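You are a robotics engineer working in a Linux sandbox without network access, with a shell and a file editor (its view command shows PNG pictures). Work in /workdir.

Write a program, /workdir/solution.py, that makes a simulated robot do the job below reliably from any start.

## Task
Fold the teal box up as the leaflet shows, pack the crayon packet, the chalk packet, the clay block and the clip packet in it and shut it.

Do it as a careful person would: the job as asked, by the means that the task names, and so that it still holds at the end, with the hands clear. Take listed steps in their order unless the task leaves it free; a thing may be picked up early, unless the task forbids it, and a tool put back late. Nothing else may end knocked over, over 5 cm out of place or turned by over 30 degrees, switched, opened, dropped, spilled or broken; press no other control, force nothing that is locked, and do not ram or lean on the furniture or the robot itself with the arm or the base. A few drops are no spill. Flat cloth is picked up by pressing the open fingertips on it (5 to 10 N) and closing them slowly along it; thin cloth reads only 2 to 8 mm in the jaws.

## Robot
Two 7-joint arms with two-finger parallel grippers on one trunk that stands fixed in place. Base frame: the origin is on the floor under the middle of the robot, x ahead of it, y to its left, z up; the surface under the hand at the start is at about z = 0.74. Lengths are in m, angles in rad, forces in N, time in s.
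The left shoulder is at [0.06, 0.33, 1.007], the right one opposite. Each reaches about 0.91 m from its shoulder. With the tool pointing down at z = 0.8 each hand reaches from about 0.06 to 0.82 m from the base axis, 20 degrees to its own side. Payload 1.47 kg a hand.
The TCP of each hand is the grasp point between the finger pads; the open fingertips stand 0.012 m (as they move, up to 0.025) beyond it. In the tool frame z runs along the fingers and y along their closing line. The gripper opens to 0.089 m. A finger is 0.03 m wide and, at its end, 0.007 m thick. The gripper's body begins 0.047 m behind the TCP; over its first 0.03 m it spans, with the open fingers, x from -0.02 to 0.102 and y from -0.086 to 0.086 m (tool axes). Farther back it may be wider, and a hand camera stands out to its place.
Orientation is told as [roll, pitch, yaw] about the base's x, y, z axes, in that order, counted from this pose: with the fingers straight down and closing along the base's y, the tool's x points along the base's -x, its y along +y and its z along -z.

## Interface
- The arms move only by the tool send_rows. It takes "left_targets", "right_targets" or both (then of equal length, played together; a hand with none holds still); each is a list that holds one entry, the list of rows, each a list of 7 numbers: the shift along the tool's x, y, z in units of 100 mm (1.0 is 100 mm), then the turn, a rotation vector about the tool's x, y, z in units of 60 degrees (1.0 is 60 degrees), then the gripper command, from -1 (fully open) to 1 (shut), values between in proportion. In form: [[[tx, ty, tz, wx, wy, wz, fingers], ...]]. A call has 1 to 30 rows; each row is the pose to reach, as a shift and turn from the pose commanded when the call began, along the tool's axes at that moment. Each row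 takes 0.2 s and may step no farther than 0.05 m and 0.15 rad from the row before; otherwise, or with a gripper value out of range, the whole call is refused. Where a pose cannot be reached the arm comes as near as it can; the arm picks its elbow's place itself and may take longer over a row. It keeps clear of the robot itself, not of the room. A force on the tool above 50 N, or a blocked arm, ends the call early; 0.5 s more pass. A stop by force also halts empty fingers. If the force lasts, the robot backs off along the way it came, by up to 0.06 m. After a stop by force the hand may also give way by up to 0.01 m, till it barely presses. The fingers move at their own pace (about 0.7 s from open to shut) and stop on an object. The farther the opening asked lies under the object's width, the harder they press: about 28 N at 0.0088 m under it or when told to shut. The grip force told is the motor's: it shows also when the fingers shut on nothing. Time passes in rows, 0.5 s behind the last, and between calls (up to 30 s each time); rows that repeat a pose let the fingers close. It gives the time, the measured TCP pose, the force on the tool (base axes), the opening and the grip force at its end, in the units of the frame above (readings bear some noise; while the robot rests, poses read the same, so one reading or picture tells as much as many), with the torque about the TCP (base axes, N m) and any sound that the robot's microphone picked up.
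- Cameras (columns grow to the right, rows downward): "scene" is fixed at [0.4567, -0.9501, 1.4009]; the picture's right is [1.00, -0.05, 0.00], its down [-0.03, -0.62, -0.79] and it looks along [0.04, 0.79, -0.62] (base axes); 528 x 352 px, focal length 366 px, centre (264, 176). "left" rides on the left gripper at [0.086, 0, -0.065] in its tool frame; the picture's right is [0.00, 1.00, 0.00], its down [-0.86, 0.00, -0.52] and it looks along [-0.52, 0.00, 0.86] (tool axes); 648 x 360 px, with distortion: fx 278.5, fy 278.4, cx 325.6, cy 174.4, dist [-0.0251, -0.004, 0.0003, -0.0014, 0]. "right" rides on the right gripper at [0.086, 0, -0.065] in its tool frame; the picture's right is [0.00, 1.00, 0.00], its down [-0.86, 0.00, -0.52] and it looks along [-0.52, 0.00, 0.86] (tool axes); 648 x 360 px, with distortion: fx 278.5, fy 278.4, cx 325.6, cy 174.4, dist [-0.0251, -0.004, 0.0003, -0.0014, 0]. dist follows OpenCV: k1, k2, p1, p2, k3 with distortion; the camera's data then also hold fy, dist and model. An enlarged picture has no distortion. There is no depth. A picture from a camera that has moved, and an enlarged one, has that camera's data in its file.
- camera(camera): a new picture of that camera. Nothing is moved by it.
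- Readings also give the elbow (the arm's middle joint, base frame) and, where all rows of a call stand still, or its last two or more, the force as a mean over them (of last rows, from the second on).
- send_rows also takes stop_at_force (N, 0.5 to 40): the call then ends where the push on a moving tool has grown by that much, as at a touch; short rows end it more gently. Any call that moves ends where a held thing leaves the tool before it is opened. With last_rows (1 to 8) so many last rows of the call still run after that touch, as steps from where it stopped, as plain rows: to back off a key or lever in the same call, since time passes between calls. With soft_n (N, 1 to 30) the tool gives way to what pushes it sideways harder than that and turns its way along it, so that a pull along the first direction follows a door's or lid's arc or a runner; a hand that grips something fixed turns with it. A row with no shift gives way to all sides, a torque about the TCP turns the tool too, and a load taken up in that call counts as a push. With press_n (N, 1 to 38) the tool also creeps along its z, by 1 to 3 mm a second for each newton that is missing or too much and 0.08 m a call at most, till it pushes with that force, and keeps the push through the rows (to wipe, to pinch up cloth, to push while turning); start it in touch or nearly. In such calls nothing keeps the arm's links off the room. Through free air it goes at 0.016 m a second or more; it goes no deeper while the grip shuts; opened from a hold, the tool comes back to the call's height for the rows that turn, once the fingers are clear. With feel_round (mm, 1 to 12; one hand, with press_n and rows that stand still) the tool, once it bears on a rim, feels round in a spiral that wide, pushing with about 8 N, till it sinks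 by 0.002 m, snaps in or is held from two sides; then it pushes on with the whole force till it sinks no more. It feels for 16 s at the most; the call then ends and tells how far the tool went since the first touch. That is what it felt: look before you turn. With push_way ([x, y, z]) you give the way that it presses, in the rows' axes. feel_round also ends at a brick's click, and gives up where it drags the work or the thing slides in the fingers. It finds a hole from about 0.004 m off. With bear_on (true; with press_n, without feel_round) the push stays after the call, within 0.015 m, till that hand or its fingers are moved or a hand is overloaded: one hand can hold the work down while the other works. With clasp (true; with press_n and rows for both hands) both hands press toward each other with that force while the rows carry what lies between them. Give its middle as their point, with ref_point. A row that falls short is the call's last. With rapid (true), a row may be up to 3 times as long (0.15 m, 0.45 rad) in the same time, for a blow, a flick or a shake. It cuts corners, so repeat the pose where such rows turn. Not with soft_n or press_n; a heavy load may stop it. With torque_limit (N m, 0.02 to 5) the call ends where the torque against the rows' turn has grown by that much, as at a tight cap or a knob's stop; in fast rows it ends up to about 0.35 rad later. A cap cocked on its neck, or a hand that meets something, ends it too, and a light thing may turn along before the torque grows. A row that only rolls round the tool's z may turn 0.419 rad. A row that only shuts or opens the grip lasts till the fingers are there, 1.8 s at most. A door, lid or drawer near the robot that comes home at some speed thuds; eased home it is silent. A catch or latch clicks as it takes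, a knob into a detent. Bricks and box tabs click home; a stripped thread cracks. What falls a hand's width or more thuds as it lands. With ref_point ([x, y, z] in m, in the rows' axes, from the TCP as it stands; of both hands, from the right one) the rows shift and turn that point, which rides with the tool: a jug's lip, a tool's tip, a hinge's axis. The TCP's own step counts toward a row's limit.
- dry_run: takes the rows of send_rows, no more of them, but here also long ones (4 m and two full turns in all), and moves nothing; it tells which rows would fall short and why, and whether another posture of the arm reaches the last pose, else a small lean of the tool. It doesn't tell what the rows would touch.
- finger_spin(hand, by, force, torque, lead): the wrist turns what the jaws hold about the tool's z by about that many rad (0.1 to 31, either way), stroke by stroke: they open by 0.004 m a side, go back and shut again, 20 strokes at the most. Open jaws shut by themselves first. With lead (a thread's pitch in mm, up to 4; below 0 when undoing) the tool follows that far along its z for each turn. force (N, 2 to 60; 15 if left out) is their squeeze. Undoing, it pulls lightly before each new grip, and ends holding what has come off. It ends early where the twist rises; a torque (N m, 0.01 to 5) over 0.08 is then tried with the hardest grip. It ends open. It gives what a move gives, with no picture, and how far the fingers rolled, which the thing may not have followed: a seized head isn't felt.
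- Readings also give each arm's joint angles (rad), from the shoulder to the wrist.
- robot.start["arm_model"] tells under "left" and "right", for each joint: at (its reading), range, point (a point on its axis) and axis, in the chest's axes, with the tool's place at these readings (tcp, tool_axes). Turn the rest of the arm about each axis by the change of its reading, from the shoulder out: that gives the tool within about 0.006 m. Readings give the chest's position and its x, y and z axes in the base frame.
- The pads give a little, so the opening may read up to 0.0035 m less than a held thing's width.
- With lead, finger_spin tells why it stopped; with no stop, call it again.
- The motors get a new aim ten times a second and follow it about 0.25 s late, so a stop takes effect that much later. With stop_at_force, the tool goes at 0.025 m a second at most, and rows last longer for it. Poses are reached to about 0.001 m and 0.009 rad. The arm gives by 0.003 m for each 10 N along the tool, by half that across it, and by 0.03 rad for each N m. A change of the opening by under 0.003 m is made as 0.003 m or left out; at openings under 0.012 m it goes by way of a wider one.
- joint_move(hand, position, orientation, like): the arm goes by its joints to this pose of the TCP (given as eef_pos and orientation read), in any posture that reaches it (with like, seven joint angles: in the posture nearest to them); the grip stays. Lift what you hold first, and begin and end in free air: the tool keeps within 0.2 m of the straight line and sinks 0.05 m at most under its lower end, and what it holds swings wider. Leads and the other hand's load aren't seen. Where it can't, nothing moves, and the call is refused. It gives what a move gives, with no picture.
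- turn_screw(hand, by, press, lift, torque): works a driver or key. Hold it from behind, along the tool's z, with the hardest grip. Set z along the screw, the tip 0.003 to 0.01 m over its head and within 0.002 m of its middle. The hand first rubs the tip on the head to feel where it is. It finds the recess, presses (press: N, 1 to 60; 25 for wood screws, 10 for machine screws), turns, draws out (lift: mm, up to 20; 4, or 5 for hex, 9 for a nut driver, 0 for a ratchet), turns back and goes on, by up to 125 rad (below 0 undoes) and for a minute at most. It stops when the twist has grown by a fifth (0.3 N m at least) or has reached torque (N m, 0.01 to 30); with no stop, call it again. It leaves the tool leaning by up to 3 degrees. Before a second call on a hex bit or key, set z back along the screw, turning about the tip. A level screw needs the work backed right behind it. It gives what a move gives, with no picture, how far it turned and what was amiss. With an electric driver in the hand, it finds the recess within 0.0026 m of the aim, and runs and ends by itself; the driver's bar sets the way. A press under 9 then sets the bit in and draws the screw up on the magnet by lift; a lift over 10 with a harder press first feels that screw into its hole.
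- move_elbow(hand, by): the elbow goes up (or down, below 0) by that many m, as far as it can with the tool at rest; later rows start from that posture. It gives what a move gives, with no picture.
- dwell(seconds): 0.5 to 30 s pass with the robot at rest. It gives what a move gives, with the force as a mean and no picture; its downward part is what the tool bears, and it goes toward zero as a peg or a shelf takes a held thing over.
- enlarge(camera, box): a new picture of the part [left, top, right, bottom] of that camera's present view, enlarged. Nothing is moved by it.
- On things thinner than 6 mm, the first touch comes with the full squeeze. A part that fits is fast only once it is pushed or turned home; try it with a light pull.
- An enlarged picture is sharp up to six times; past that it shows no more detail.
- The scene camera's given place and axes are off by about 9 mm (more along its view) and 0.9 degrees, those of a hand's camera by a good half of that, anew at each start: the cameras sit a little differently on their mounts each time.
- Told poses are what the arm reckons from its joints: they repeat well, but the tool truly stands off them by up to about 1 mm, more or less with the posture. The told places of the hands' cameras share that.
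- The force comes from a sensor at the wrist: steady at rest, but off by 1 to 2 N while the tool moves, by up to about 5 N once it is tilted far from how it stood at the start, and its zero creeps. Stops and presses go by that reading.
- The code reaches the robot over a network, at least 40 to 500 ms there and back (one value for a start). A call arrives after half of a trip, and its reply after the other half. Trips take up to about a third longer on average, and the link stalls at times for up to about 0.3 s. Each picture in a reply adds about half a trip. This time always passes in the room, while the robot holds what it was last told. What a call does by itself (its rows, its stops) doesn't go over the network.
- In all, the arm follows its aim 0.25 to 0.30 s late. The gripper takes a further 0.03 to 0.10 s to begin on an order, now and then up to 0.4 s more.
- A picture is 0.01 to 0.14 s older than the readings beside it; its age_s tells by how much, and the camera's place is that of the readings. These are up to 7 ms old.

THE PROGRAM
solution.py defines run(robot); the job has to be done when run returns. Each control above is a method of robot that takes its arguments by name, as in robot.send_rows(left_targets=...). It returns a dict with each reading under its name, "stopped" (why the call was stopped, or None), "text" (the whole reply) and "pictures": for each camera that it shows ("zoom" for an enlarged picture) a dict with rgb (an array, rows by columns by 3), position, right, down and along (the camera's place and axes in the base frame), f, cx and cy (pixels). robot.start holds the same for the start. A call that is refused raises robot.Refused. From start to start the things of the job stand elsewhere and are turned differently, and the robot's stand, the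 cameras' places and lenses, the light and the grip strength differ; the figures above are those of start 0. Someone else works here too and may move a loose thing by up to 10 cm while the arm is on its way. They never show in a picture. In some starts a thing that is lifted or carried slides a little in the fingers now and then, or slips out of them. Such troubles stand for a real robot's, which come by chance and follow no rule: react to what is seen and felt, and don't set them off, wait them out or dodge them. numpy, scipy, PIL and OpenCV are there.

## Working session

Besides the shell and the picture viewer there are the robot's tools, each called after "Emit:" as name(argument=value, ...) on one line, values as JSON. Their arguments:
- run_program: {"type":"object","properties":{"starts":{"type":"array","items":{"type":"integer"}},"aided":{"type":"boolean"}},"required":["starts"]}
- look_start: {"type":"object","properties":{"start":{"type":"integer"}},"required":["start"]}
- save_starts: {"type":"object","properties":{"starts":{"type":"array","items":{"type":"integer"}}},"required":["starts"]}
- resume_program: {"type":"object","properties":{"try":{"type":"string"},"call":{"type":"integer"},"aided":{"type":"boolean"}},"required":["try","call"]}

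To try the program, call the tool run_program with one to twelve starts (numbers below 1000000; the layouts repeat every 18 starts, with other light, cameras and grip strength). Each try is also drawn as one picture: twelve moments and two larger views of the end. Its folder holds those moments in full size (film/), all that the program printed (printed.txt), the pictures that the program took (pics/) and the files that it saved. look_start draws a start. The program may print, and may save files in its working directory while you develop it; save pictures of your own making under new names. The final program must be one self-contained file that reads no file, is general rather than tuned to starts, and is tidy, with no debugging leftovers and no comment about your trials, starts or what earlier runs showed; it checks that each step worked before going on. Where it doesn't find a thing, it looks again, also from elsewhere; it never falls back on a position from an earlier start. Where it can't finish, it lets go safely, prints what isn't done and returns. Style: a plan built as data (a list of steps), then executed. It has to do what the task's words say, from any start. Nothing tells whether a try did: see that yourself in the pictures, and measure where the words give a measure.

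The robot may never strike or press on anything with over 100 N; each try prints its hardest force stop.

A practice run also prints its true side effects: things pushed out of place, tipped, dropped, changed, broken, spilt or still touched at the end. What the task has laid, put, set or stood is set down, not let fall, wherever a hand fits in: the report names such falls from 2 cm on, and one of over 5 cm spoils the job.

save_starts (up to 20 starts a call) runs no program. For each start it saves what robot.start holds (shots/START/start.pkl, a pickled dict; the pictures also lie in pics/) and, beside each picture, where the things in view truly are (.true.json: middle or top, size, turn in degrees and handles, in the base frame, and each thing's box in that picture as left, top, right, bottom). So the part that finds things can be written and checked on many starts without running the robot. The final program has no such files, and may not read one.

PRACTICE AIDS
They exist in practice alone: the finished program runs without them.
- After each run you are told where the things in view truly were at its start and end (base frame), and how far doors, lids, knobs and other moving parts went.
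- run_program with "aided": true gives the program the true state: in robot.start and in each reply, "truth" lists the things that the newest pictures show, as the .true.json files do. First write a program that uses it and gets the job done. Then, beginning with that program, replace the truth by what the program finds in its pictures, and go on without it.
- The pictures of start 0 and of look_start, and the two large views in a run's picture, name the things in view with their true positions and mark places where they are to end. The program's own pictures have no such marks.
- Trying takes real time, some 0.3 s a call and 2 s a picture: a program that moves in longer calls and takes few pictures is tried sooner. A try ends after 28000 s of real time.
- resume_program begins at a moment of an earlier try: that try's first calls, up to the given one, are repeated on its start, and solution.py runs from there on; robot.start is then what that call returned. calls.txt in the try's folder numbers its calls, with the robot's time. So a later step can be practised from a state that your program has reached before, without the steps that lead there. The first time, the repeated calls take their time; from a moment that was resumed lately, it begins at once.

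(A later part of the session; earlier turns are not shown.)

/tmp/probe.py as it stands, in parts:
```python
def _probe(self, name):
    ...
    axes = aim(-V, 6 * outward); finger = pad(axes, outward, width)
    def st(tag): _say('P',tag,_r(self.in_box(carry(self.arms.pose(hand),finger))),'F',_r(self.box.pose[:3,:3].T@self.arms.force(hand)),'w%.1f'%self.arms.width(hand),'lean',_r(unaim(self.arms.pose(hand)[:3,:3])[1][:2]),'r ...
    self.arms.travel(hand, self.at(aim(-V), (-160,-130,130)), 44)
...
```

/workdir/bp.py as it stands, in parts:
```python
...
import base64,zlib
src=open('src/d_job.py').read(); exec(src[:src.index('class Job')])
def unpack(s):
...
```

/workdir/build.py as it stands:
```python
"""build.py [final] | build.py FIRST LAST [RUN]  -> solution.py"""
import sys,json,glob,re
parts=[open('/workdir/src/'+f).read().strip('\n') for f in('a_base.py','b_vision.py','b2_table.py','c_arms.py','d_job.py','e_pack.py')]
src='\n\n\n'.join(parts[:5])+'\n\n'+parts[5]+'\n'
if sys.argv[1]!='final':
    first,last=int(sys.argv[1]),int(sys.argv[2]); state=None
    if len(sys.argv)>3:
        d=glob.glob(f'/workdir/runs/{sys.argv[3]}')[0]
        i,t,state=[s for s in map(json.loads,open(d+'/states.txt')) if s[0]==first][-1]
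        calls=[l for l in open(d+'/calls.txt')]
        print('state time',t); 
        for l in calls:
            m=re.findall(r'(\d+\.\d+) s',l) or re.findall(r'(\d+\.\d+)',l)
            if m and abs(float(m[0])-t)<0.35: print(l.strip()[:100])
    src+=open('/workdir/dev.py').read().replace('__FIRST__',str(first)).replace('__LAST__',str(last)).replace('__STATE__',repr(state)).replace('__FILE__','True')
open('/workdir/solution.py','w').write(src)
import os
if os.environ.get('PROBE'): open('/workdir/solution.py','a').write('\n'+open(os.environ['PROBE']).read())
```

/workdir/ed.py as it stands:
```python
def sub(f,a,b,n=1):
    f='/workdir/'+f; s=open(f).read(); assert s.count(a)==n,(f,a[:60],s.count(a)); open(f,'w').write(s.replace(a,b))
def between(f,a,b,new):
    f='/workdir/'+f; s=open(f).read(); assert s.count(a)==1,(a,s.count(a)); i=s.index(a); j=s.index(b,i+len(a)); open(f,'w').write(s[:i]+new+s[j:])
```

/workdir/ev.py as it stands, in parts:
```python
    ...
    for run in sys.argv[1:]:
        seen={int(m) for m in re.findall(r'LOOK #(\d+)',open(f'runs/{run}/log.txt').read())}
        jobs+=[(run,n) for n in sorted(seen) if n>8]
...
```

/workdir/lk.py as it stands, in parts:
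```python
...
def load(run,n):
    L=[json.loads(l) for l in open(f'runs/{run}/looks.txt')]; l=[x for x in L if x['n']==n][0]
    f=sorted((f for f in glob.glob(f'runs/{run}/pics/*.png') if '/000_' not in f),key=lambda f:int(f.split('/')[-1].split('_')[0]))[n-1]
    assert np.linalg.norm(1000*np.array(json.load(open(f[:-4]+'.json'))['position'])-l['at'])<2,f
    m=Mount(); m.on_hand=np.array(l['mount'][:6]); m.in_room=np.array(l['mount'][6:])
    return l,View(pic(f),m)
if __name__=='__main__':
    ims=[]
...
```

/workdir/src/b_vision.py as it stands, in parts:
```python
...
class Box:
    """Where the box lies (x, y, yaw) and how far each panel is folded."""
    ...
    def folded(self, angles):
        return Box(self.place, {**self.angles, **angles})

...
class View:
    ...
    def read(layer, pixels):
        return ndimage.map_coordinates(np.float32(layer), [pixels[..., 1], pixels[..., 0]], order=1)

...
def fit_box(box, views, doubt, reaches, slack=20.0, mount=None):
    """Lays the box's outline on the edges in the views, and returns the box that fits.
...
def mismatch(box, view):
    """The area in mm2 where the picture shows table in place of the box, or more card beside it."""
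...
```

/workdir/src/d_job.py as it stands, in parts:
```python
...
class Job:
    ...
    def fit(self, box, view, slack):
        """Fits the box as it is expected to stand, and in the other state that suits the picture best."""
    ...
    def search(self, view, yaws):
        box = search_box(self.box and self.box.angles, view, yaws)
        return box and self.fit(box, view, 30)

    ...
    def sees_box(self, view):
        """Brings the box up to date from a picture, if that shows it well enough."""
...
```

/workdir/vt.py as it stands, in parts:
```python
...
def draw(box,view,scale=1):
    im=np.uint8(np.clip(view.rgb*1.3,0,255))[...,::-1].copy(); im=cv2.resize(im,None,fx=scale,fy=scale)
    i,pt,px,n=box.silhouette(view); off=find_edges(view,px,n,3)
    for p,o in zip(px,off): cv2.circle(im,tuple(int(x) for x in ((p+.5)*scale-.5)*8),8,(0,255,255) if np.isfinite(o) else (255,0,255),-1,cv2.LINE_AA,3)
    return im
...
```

```bash
cd /workdir && grep -E " P |>>" runs/071_start62/log.txt | cut -c1-150
```

```text
 130 P touch 1 -162.6 49.4 -0.6 F -6.0 -6.0 16.9 w46.0 lean -5.2 -0.0 rs 0.0
 131 P slid -154.5 50.4 0.3 F -6.9 -1.6 12.2 w45.6 lean -5.2 -0.1 rs 0.0
 134 P pressed -152.7 50.3 0.1 F -13.1 2.7 8.7 w47.2 lean -4.8 -0.0 rs 0.0
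 138 P touch 2 -160.9 50.9 0.1 F -2.8 -3.7 10.2 w45.2 lean -5.4 -0.0 rs 0.9
 139 P slid -153.4 50.8 0.4 F -3.9 0.9 1.9 w45.2 lean -5.8 -0.0 rs 0.8
 142 P pressed -151.6 49.6 1.0 F -10.9 2.4 -0.4 w45.2 lean -5.3 0.2 rs 1.2
 146 P touch 3 -161.6 50.4 -0.3 F -4.7 -5.3 13.7 w44.8 lean -5.4 0.1 rs 1.0
 148 P slid -152.8 51.1 0.6 F -3.7 -0.3 6.5 w44.4 lean -5.6 -0.0 rs 1.0
 151 P pressed -150.7 49.6 2.4 F -12.7 2.3 -0.5 w46.0 lean -5.2 0.2 rs 3.0
 156 P touch 3 -161.1 50.6 -0.4 F -5.3 -5.5 15.7 w45.6 lean -5.4 -0.0 rs 0.6
 157 P slid -153.0 51.0 0.5 F -3.1 -0.1 5.9 w44.8 lean -5.7 -0.1 rs 0.6
 160 P pressed -149.5 50.0 2.0 F -12.2 3.4 -0.4 w46.4 lean -5.2 -0.1 rs 2.2
 164 P touch 3 -161.7 50.3 -0.4 F -4.1 -4.5 12.8 w45.2 lean -5.4 -0.0 rs 0.7
 166 P slid -152.9 50.4 0.3 F -3.4 -0.2 6.7 w44.8 lean -5.7 0.1 rs 0.7
 169 P pressed -148.9 49.6 3.2 F -12.6 3.4 -0.5 w46.4 lean -5.2 0.1 rs 3.6
 173 P touch 3 -162.0 50.6 -0.4 F -5.3 -5.2 15.9 w46.0 lean -5.2 0.1 rs 0.4
 174 P slid -153.9 51.2 0.2 F -4.0 -0.4 8.3 w45.2 lean -5.5 -0.0 rs 0.4
 177 P pressed -148.4 50.6 2.8 F -12.6 3.6 -0.4 w46.4 lean -5.2 0.2 rs 3.0
 181 P touch 6 -161.0 50.3 -0.4 F -3.5 -4.1 11.6 w45.2 lean -5.4 0.1 rs 0.7
 183 P slid -153.5 50.9 0.2 F -4.8 -1.3 8.0 w45.2 lean -5.4 0.1 rs 0.7
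 186 P pressed -148.1 49.7 2.9 F -13.1 3.9 -0.5 w46.4 lean -5.1 0.2 rs 3.5
 191 P touch 6 -161.6 49.9 -0.6 F -5.1 -5.0 14.5 w46.0 lean -5.2 0.2 rs 0.6
 192 P slid -153.1 50.8 0.3 F -4.9 0.0 10.0 w45.6 lean -5.3 -0.0 rs 0.6
 196 P pressed -147.7 49.4 1.7 F -13.1 4.2 0.2 w46.8 lean -5.2 0.1 rs 2.2
```

```bash
cd /workdir && sed -i "s/'w%.1f'%self.arms.width(hand),'lean'/'L',_r(self.arms.force('left'),0),_r(self.in_box(self.arms.pose('left')[:3,3])),'lean'/; s/for v,angs in .*/for v,angs in ((50,[1.5,3.5,6]),(50,[1.5,3.5,6,9]),(50,[1.5,3.5,6,9,13]),(50,[1.5,3.5,6,9,13,17])):/" /tmp/probe.py && PROBE=/tmp/probe.py python3 build.py 2 3 069_start62; grep -A8 "stopped in row 11" runs/069_start62/log.txt | cut -c1-120;  grep -A5 "stopped in row 11" runs/066_start44/log.txt | cut -c1-120
```

```text
state time 110.0
53 110.0 s send_rows
54 110.3 s camera
 135     >> stopped in row 11 (left hand): the force on the tool passed its limit at 50 N (the readings are from after t
 137    _after_stop:655 l 53.6 35.8 8.5 w31.6 F -2 -1 30 off20  
 139    _play:643 r -74.7 49.3 37.4 w44.0 F -0 0 0   
 139    prise:1021 r -74.7 49.3 37.4 w44.0 F -0 0 0   
 139 FAILED 2 Failed('the edge slipped off the finger')
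 141    let_go:1416 r -75.3 49.4 38.3 w50.0 F -0 0 -0   
 142    let_go:1417 r -75.9 49.8 97.5 w50.0 F -0 0 -0   
 144     >> held thing in row 4 (left hand): 
 146    _play:643 l 54.9 37.4 79.4 w29.2 F -0 0 -1   
 267     >> stopped in row 11 (left hand): the force on the tool passed its limit at 50 N (the readings are from after t
 268    _after_stop:653 l 56.0 37.1 8.9 w31.7 F -1 1 30 off19  
 270    _play:641 r -74.3 50.7 37.6 w43.5 F 0 0 0   
 270    prise:1016 r -74.3 50.7 37.6 w43.5 F 0 0 0   
 270 FAILED 2 Failed('the edge slipped off the finger')
 272    let_go:1410 r -73.9 50.3 38.4 w49.6 F 0 0 0   
```

Emit:
resume_program(try="069_start62", call=53, aided=true)

```text
start 62: the program ran to its end; ended at 164 s after 29 calls; force stops 1, the hardest at 50 N; side effects: art box is still touched; picture: runs/072_start62/film.png
truly, at the start (base frame, m): teal box middle [0.392, -0.173, 0.741], turned -172.0 degrees; crayon packet middle [0.466, 0.224, 0.757], turned 129.0 degrees; teal box inside top [0.392, -0.174, 0.743], turned -172.0 degrees; chalk packet middle [0.41, 0.295, 0.759], turned 129.0 degrees; clay block middle [0.364, 0.143, 0.758], turned 129.0 degrees; clip packet middle [0.308, 0.213, 0.758], turned 129.0 degrees; teal box left side middle [0.519, -0.155, 0.741], turned to 0.0 degrees (shut 90.0, open 0.0); teal box front wall middle [0.376, -0.06, 0.741], turned to -0.0 degrees (shut 90.0, open 0.0); teal box left front ear middle [0.503, -0.043, 0.741], turned to -0.0 degrees (shut 90.0, open 0.0); teal box wall top middle [0.372, -0.031, 0.741], turned to -0.0 degrees (shut 90.0, open 0.0); order board middle [0.387, 0.219, 0.744], turned 129.0 degrees; teal box back wall middle [0.408, -0.285, 0.741], turned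 to -0.0 degrees (shut 90.0, open 0.0); teal box inner wall middle [0.368, -0.002, 0.741], turned to -0.0 degrees (shut 90.0, open 0.0); teal box left back ear middle [0.534, -0.266, 0.741], turned to 0.0 degrees (shut 90.0, open 0.0); teal box right side middle [0.265, -0.19, 0.741], turned to 0.0 degrees (shut 90.0, open 0.0); box leaflet middle [0.671, -0.289, 0.873], turned -89.0 degrees
truly, at the end (base frame, m): teal box middle [0.392, -0.154, 0.741], turned -178.0 degrees; crayon packet middle [0.466, 0.224, 0.757], turned 129.0 degrees; teal box inside top [0.392, -0.156, 0.743], turned -178.0 degrees; chalk packet middle [0.41, 0.295, 0.759], turned 129.0 degrees; clay block middle [0.364, 0.143, 0.758], turned 129.0 degrees; clip packet middle [0.308, 0.213, 0.758], turned 129.0 degrees; teal box right front ear middle [0.26, -0.046, 0.742], turned to 0.0 degrees (shut 90.0, open 0.0); teal box right side middle [0.264, -0.158, 0.741], turned to -0.0 degrees (shut 90.0, open 0.0); teal box front wall middle [0.388, -0.041, 0.742], turned to 0.0 degrees (shut 90.0, open 0.0); teal box left side middle [0.52, -0.15, 0.742], turned to 0.1 degrees (shut 90.0, open 0.0); teal box left front ear middle [0.516, -0.038, 0.742], turned to 0.1 degrees (shut 90.0, open 0.0); teal box wall top middle [0.387, -0.011, 0.742], turned to 0.2 degrees (shut 90.0, open 0.0); teal box inner wall middle [0.386, 0.018, 0.742], turned to -0.0 degrees (shut 90.0, open 0.0); teal box back wall middle [0.396, -0.267, 0.741], turned to 0.0 degrees (shut 90.0, open 0.0); teal box right back ear middle [0.268, -0.271, 0.742], turned to 0.1 degrees (shut 90.0, open 0.0); teal box left back ear middle [0.523, -0.263, 0.742], turned to 0.2 degrees (shut 90.0, open 0.0)
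truly, parts that move: teal box left side turns from 90 (shut) to 0 (open) degrees: 0 at the start, 0 to 0.1 on the way, 0.1 at the end; teal box front wall turns from 90 (shut) to 0 (open) degrees: -0 at the start, -0 to 0.1 on the way, 0 at the end; teal box left front ear turns from 90 (shut) to 0 (open) degrees: -0 at the start, -0 to 0.1 on the way, 0.1 at the end; teal box wall top turns from 90 (shut) to 0 (open) degrees: -0 at the start, -0 to 0.2 on the way, 0.2 at the end; teal box back wall turns from 90 (shut) to 0 (open) degrees: -0 at the start, -0 to -0 on the way, 0 at the end; teal box inner wall turns from 90 (shut) to 0 (open) degrees: -0 at the start, -0 to -0 on the way, -0 at the end; teal box left back ear turns from 90 (shut) to 0 (open) degrees: 0 at the start, 0 to 0.2 on the way, 0.2 at the end; teal box right side turns from 90 (shut) to 0 (open) degrees: 0 at the start, 0 to 12.6 on the way, -0 at the end
The box is folded, packed and shut.
```

```bash
cd /workdir && grep -E " P |>>" runs/072_start62/log.txt | cut -c1-150
```

```text
 130 P touch 3 -162.5 49.1 -0.4 F -4.4 -4.8 13.1 L -2 2 28 53.3 48.1 31.3 lean -5.2 0.1 rs 0.0
 131 P slid -153.8 49.7 0.5 F -6.2 -0.7 11.4 L -2 2 28 53.4 48.0 31.3 lean -5.2 0.1 rs -0.0
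 134     >> stopped in row 11 (left hand): the force on the tool passed its limit at 50 N (the readings are from after the stop); the commanded pose i
 136 P pressed -151.2 47.4 0.9 F -1.0 0.0 -0.4 L 1 1 1 55.8 47.8 32.4 lean -4.9 0.3 rs 0.3
 140 P touch 4 -161.7 50.6 -0.1 F -3.6 -3.8 12.3 L -2 1 29 53.4 46.2 31.1 lean -5.6 0.1 rs 0.3
 141 P slid -153.5 50.3 0.4 F -3.4 -1.9 6.5 L -2 0 29 53.4 46.2 31.1 lean -5.8 0.1 rs 0.3
 144 P pressed -145.7 49.3 5.1 F -12.0 2.3 -0.8 L 0 -1 28 54.8 46.1 31.3 lean -5.4 0.2 rs 5.5
 148 P touch 5 -161.3 50.8 -0.3 F -4.1 -4.4 12.7 L 0 -1 28 54.8 46.1 31.3 lean -5.5 0.2 rs 0.1
 150 P slid -152.9 51.1 0.4 F -4.2 0.6 6.7 L 0 -1 27 54.8 46.1 31.3 lean -5.7 -0.1 rs 0.1
 153 P pressed -144.0 49.1 8.5 F -12.7 3.0 -1.0 L 1 -2 27 55.5 45.8 31.2 lean -5.3 0.2 rs 9.2
 158 P touch 6 -161.2 50.0 -0.6 F -4.8 -5.1 14.4 L 1 -2 27 55.5 45.8 31.1 lean -5.3 0.1 rs 0.0
 159 P slid -153.4 50.5 0.5 F -4.3 -0.5 7.1 L 1 -2 27 55.5 45.8 31.1 lean -5.5 -0.0 rs 0.0
 163 P pressed -142.1 48.6 11.9 F -11.8 1.7 -1.4 L 2 -3 26 56.5 45.6 30.9 lean -5.2 0.2 rs 12.6
```

```bash
cd /workdir && cat > ev2.py <<'EOF'
"""ev2.py RUN..: Job.sees_box on the logged looks with states"""
from lk import *
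from multiprocessing import Pool
exec(open('src/c_arms.py').read()); exec(open('src/d_job.py').read())
def one(a):
    run,n=a
    l,v=load(run,n)
    if not l['truth'] or not l['states']: return None
    j=Job.__new__(Job); j.box=Box(l['place'],l['angles']); j.doubt=l['doubt']; j.setbacks=0
    j.states=[s for s in l['states'] if len(s)>1 or max(s.values())<=100]
    ok=j.sees_box(v); b=j.box
    d={k:(round(b.angles[k]),round(l['now'][k])) for k in l['states'][0] if k in l['now']}
    return run,n,l['step'],ok,np.round(b.place[:2]-l['truth'][:2],1),round(b.error,2),round(mismatch(b,v)),d
if __name__=='__main__':
    jobs=[]
    for run in sys.argv[1:]:
        run=run.replace('runs/','')
        seen={int(m) for m in re.findall(r'LOOK #(\d+)',open(f'runs/{run}/log.txt').read())}
        jobs+=[(run,n) for n in sorted(seen) if n>8]
    R=[r for r in Pool(2).map(one,jobs) if r]
    print(len(R))
    for r in R:
        if not r[3] or r[6]>800 or abs(r[4]).max()>4 or any(abs(a-b)>(8 if 'ear' in k or k in('wall top','inner wall') else 4) for k,(a,b) in r[7].items()): print(*r)
EOF
time python3 ev2.py runs/069* runs/066* runs/065* runs/064* runs/063* 2>&1 | cut -c1-200
```

```text
286
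069_start47 29 8 True [ 1.3 -1.6] 0.54 828 {'front wall': (40, 42), 'wall top': (32, 24), 'inner wall': (8, 6)}
069_start47 34 9 True [1.  0.9] 0.52 0 {'front wall': (46, 40), 'wall top': (55, 56), 'inner wall': (37, 37)}
069_start53 29 8 True [-1.2 -2.8] 0.62 0 {'front wall': (37, 42), 'wall top': (32, 38), 'inner wall': (8, 6)}
069_start62 37 8 True [ 0.1 -0.7] 0.6 1183 {'front wall': (38, 42), 'wall top': (32, 37), 'inner wall': (8, 6)}
069_start62 43 8 True [0.3 0.1] 0.57 921 {'front wall': (37, 40), 'wall top': (32, 36), 'inner wall': (8, 6)}
069_start62 44 8 True [ 0.4 -0.8] 0.56 987 {'front wall': (37, 40), 'wall top': (32, 36), 'inner wall': (8, 6)}
069_start62 59 14 True [-0.3  1.4] 1.27 932 {'flap': (59, 62)}
066_start45 15 2 True [-0.2 -1. ] 0.4 850 {'right side': (78, 77)}
066_start45 16 2 True [-0.2 -0.8] 0.41 851 {'right side': (78, 77)}
066_start45 21 3 True [-0.4  0. ] 0.45 142 {'left side': (61, 12)}
066_start45 40 8 True [-0.2 -3.9] 0.62 946 {'front wall': (37, 42), 'wall top': (32, 37), 'inner wall': (8, 4)}
real	0m51.713s
user	1m32.930s
sys	0m2.210s
```

```bash
cd /workdir && cat > /tmp/e1.py <<'EOF'
from ed import *
between('src/d_job.py', '    def fit(self, box, view, slack):', '    def search(self',
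'''    def fit(self, box, view, slack):
        """Fits the box in the state that suits the picture best, and as it is expected to stand."""
        guesses = [box, *map(box.folded, self.states)]
        best = np.argmin([mismatch(guess, view) + 15 * index for index, guess in enumerate(guesses)])
        fitted = [fit_box(guesses[index], [view], self.doubt, (slack, slack / 2, slack / 4, 3), slack)
                  for index in ((best, 0) if best else (0,))]
        return min(fitted, key=lambda candidate: mismatch(candidate, view))

''')
EOF
PYTHONPATH=. python3 /tmp/e1.py;  python3 ev2.py runs/069* runs/066* runs/065* runs/064* runs/063* runs/062* runs/058* 2>&1 | cut -c1-200
```

```text
455
069_start47 29 8 True [ 1.3 -1.6] 0.54 828 {'front wall': (40, 42), 'wall top': (32, 24), 'inner wall': (8, 6)}
069_start47 34 9 True [1.  0.9] 0.52 0 {'front wall': (46, 40), 'wall top': (55, 56), 'inner wall': (37, 37)}
069_start49 43 14 True [-1.   5.6] 0.86 0 {'flap': (71, 62)}
069_start51 44 14 True [-1.4  1.2] 0.93 0 {'flap': (70, 63)}
069_start53 29 8 True [-1.2 -2.8] 0.62 0 {'front wall': (37, 42), 'wall top': (32, 38), 'inner wall': (8, 6)}
069_start62 37 8 True [ 0.1 -0.7] 0.6 1183 {'front wall': (38, 42), 'wall top': (32, 37), 'inner wall': (8, 6)}
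069_start62 43 8 True [0.3 0.1] 0.57 1029 {'front wall': (37, 40), 'wall top': (32, 36), 'inner wall': (8, 6)}
069_start62 44 8 True [ 0.4 -0.8] 0.56 987 {'front wall': (37, 40), 'wall top': (32, 36), 'inner wall': (8, 6)}
069_start62 59 14 True [-0.3  1.4] 1.27 932 {'flap': (59, 62)}
066_start45 15 2 True [-0.2 -1. ] 0.4 850 {'right side': (78, 77)}
066_start45 16 2 True [-0.2 -0.8] 0.41 851 {'right side': (78, 77)}
066_start45 40 8 True [-0.2 -3.9] 0.62 946 {'front wall': (37, 42), 'wall top': (32, 37), 'inner wall': (8, 4)}
058_start36 30 9 True [ 2.9 -4.2] 0.68 0 {'front wall': (34, 38), 'wall top': (47, 44), 'inner wall': (21, 21)}
058_start36 43 9 True [1.8 0.4] 0.82 688 {'front wall': (91, 38), 'wall top': (85, 46), 'inner wall': (94, 23)}
058_start37 31 9 True [ 1.9 -3.7] 0.64 0 {'front wall': (32, 35), 'wall top': (48, 58), 'inner wall': (23, 9)}
058_start37 33 9 True [-1.2  0.9] 0.45 0 {'front wall': (40, 35), 'wall top': (48, 58), 'inner wall': (23, 9)}
058_start37 34 9 True [-1.3  0.8] 0.51 0 {'front wall': (37, 35), 'wall top': (47, 58), 'inner wall': (23, 9)}
058_start37 35 9 True [ 0.8 -3.9] 0.66 0 {'front wall': (31, 35), 'wall top': (47, 58), 'inner wall': (25, 9)}
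058_start37 36 9 True [ 0.9 -4. ] 0.66 0 {'front wall': (31, 35), 'wall top': (46, 58), 'inner wall': (25, 9)}
058_start37 37 9 True [ 1.2 -3.1] 0.73 121 {'front wall': (33, 37), 'wall top': (87, 50), 'inner wall': (98, 8)}
058_start37 39 9 True [-0.8  0.5] 0.42 904 {'front wall': (44, 36), 'wall top': (45, 50), 'inner wall': (15, 8)}
058_start37 40 9 True [-1.3  1. ] 0.51 0 {'front wall': (39, 36), 'wall top': (56, 50), 'inner wall': (39, 8)}
058_start37 41 9 True [ 1.1 -3.5] 0.67 0 {'front wall': (33, 36), 'wall top': (45, 50), 'inner wall': (17, 8)}
058_start37 42 9 True [ 1.2 -4.2] 0.69 0 {'front wall': (33, 36), 'wall top': (45, 50), 'inner wall': (17, 8)}
058_start37 43 9 False [ 1.2 -2.2] inf 5154 {'front wall': (90, 37), 'wall top': (85, 47), 'inner wall': (94, 6)}
058_start37 45 9 True [-1.3  1.7] 0.36 0 {'front wall': (41, 36), 'wall top': (33, 47), 'inner wall': (15, 6)}
058_start37 46 9 True [-1.6  1.7] 0.51 0 {'front wall': (38, 36), 'wall top': (34, 47), 'inner wall': (18, 6)}
058_start37 47 9 True [ 0.5 -3.4] 0.69 0 {'front wall': (32, 36), 'wall top': (34, 47), 'inner wall': (18, 6)}
058_start37 48 9 True [ 0.5 -3.5] 0.7 0 {'front wall': (30, 36), 'wall top': (34, 47), 'inner wall': (18, 6)}
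058_start37 49 9 True [ 1.2 -3.3] 0.65 0 {'front wall': (33, 36), 'wall top': (50, 60), 'inner wall': (24, 9)}
058_start37 51 9 True [-0.9  0.9] 0.46 0 {'front wall': (43, 36), 'wall top': (60, 60), 'inner wall': (33, 9)}
058_start37 52 9 True [-1.1  1.3] 0.53 0 {'front wall': (38, 36), 'wall top': (58, 60), 'inner wall': (32, 9)}
058_start37 53 9 True [ 0.8 -3.1] 0.64 0 {'front wall': (33, 36), 'wall top': (50, 60), 'inner wall': (24, 9)}
058_start37 54 9 True [ 0.5 -3.6] 0.65 0 {'front wall': (32, 36), 'wall top': (50, 60), 'inner wall': (25, 9)}
058_start37 55 9 True [ 0.9 -3.9] 0.67 0 {'front wall': (32, 36), 'wall top': (49, 59), 'inner wall': (24, 9)}
058_start37 57 9 True [-0.7  0.5] 0.44 0 {'front wall': (41, 36), 'wall top': (56, 59), 'inner wall': (31, 9)}
058_start37 58 9 True [-1.5  1.1] 0.53 0 {'front wall': (38, 36), 'wall top': (54, 59), 'inner wall': (30, 9)}
058_start37 59 9 True [ 0.9 -3.1] 0.66 0 {'front wall': (32, 36), 'wall top': (50, 59), 'inner wall': (23, 9)}
058_start37 60 9 True [ 1.  -3.3] 0.65 0 {'front wall': (32, 36), 'wall top': (49, 59), 'inner wall': (24, 9)}
058_start37 61 9 True [ 1.3 -2.8] 0.66 0 {'front wall': (32, 36), 'wall top': (49, 60), 'inner wall': (24, 9)}
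058_start38 68 20 False [-1.4 -5.8] inf 68312 {'back wall': (33, 86), 'lid': (2, 78)}
058_start38 74 20 False [-2.2 -5.1] inf 21012 {'back wall': (88, 49), 'lid': (74, 45)}
058_start38 75 20 False [-1.3 -0.3] inf 34609 {'back wall': (88, 49), 'lid': (92, 45)}
058_start38 78 20 False [-0.9 -0.8] inf 0 {'back wall': (50, 49), 'lid': (48, 45)}
058_start38 81 20 False [-0.2 -0.4] inf 0 {'back wall': (50, 49), 'lid': (45, 45)}
058_start38 84 20 False [ 0.  -0.2] inf 0 {'back wall': (50, 49), 'lid': (44, 45)}
058_start41 71 20 True [0.5 2.7] 1.42 0 {'back wall': (89, 86), 'lid': (92, 78)}
058_start41 76 20 False [ 0.4 -1.1] inf 4637 {'back wall': (67, 49), 'lid': (54, 46)}
058_start41 79 20 False [0.5 0.1] inf 0 {'back wall': (51, 49), 'lid': (43, 46)}
058_start41 82 20 False [0.6 0.2] inf 0 {'back wall': (52, 49), 'lid': (42, 46)}
058_start41 85 20 False [0.5 0. ] inf 0 {'back wall': (52, 49), 'lid': (42, 46)}
```

```bash
cd /workdir && grep -E "LOOK #7[0-2]" runs/058_start41/log.txt | cut -c1-140; cat > /tmp/t.py <<'EOF'
from lk import *
exec(open('src/c_arms.py').read()); exec(open('src/d_job.py').read())
ims=[]
for run,n in (('058_start41',71),):
    l,v=load(run,n); print(l['angles'],l['doubt'],l['now'])
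    box=Box(l['place'],l['angles'])
    for st in l['states']:
        g=box.folded(st); f=fit_box(g,[v],l['doubt'],(16,8,4,3),16); print(st,round(mismatch(g,v)),'->',f.place.round(1),round(f.angles['back wall']),round(f.angles['lid']),round(f.error,2),f.count,round(mismatch(f,v)))
        if len(ims)<2: ims.append(draw(f,v))
cv2.imwrite('v/m.png',np.hstack(ims))
EOF
PYTHONPATH=. python3 /tmp/t.py
```

```text
 920  BADLOOK #71 505.1 61.9 1.2 | 11.1 165.9 0.2 | e3.61 n67 m34170 f59/90 bw33/86 l4/78
 920  LOOK #71 494.2 -106.0 1.0 | 0.2 -2.0 -0.0 | e0.85 n100 m0 f59/90 bw88/86 l86/78
 928  LOOK #72 494.2 -104.3 1.1 | 0.2 -0.3 0.1 | e1.37 n95 m0 f59/90 l78/78Traceback (most recent call last):
  File "/tmp/t.py", line 1, in <module>
    from lk import *
  File "/workdir/lk.py", line 2, in <module>
    from vt import *
  File "/workdir/vt.py", line 1, in <module>
    import json,glob,numpy as np,cv2,time,sys
ModuleNotFoundError: No module named 'cv2'
```

View /workdir/v/m.png

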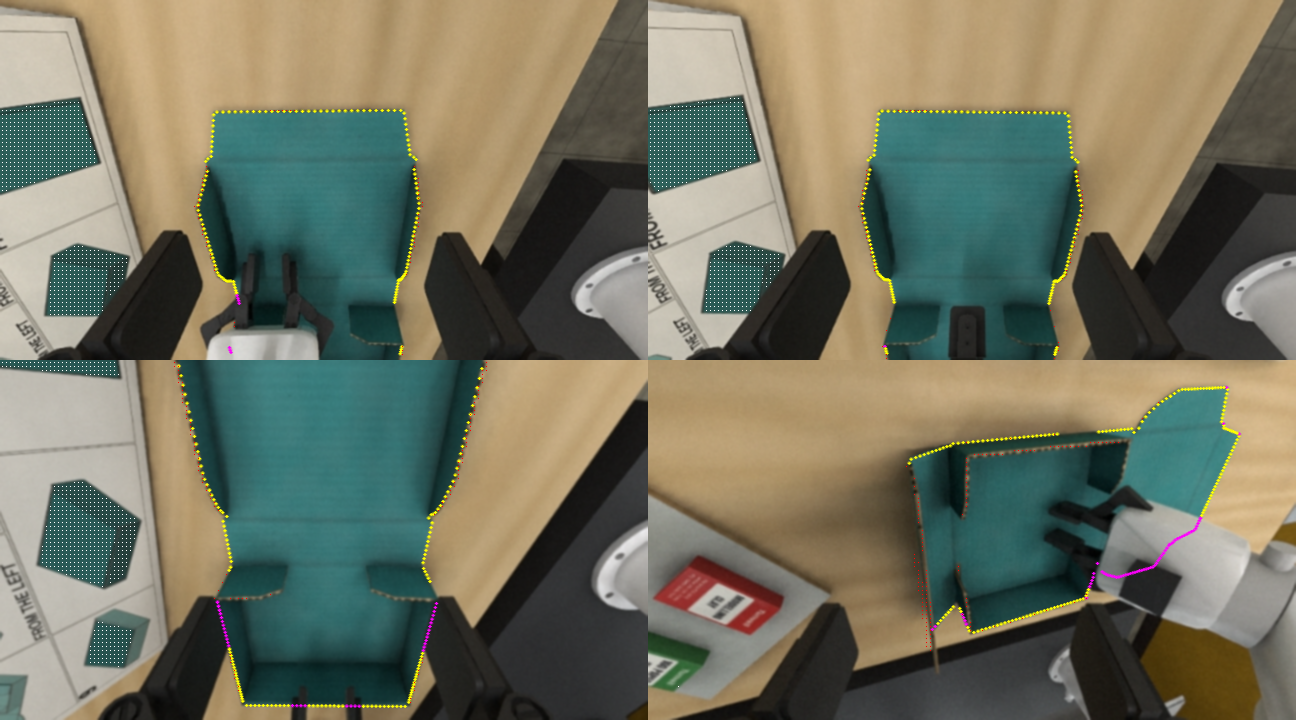

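```bash
cd /workdir && grep -E "LOOK #(6[7-9]|7[0-2])|FAILED" runs/058_start41/log.txt | cut -c1-140; sed -i "s/(('058_start41',71),)/(('058_start41',69),('058_start41',72))/; s/if len(ims)<2: ims/if st==l['states'][0]: ims/" /tmp/t.py; cp /tmp/t.py t14.py; python3 t14.py | cut -c1-200
```

```text
 870  LOOK #69 491.5 -107.5 0.8 | -0.5 -2.5 -0.2 | e0.40 n190 m0 bw35/35 l1/-0
 904 FAILED 20 Failed("the right hand was stopped: stopped in row 2 (right hand): the force on the tool changed by as much as was asked; the
 920  BADLOOK #71 505.1 61.9 1.2 | 11.1 165.9 0.2 | e3.61 n67 m34170 f59/90 bw33/86 l4/78
 920  LOOK #71 494.2 -106.0 1.0 | 0.2 -2.0 -0.0 | e0.85 n100 m0 f59/90 bw88/86 l86/78
 928  LOOK #72 494.2 -104.3 1.1 | 0.2 -0.3 0.1 | e1.37 n95 m0 f59/90 l78/78
 951 FAILED 20 Failed("the right hand was stopped: stopped in row 10 (right hand): the force on the tool changed by as much as was asked; th
{'base': 0.0, 'front wall': 90.0, 'wall top': 85.0, 'inner wall': 94.0, 'back wall': 36.9, 'lid': -1.9, 'flap': 58.6, 'left side': 88.9, 'left wing': 93.2, 'left tab': 0.0, 'left front ear': 87.0, 'le
{'back wall': 89, 'lid': 92} 66869 -> [ 491.4 -107.6    0.8] 86 85 0.93 70 67242
{'back wall': 85, 'lid': 80} 68416 -> [ 491.4 -107.5    0.8] 89 81 0.78 117 67835
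{'back wall': 70, 'lid': 60} 1295 -> [ 491.6 -107.5    1. ] 42 54 0.63 146 376
{'back wall': 50, 'lid': 45} 158 -> [ 491.5 -107.5    0.9] 35 47 0.61 144 2141
{'back wall': 48, 'lid': 25} 2079 -> [ 491.4 -107.5    0.8] 33 3 0.4 191 0
{'back wall': 41, 'lid': 6} 0 -> [ 491.5 -107.5    0.8] 34 2 0.4 189 0
{'base': 0.0, 'front wall': 90.0, 'wall top': 85.0, 'inner wall': 94.0, 'back wall': 87.8, 'lid': 85.5, 'flap': 58.7, 'left side': 88.9, 'left wing': 93.2, 'left tab': 0.0, 'left front ear': 87.0, 'le
{'back wall': 89, 'lid': 92} 6433 -> [ 494.3 -104.5    1. ] 90 92 1.48 126 6015
{'back wall': 85, 'lid': 80} 0 -> [ 494.2 -104.3    1.1] 87 78 1.37 95 0
{'back wall': 70, 'lid': 60} 9190 -> [ 494.3 -104.2    1. ] 86 60 1.6 64 6057
{'back wall': 50, 'lid': 45} 18255 -> [ 486.8 -104.     1. ] 51 45 9.66 36 16789
{'back wall': 48, 'lid': 25} 20409 -> [ 494.1 -102.4    1.1] 50 25 16.0 35 21384
{'back wall': 41, 'lid': 6} 29559 -> [ 494.7 -106.    -0.1] 41 6 16.0 65 30233
```

View /workdir/v/m.png

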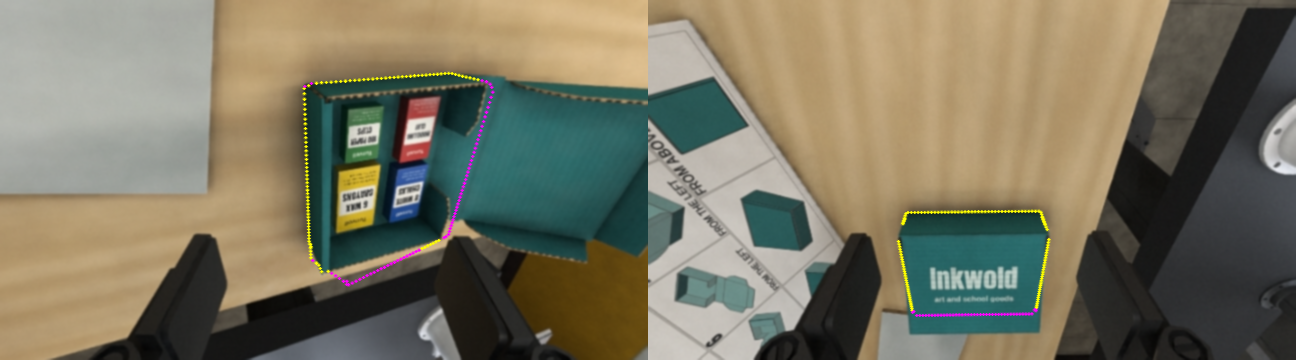

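```bash
cd /workdir && python3 build.py 0 21
```

```text
(no output)
```

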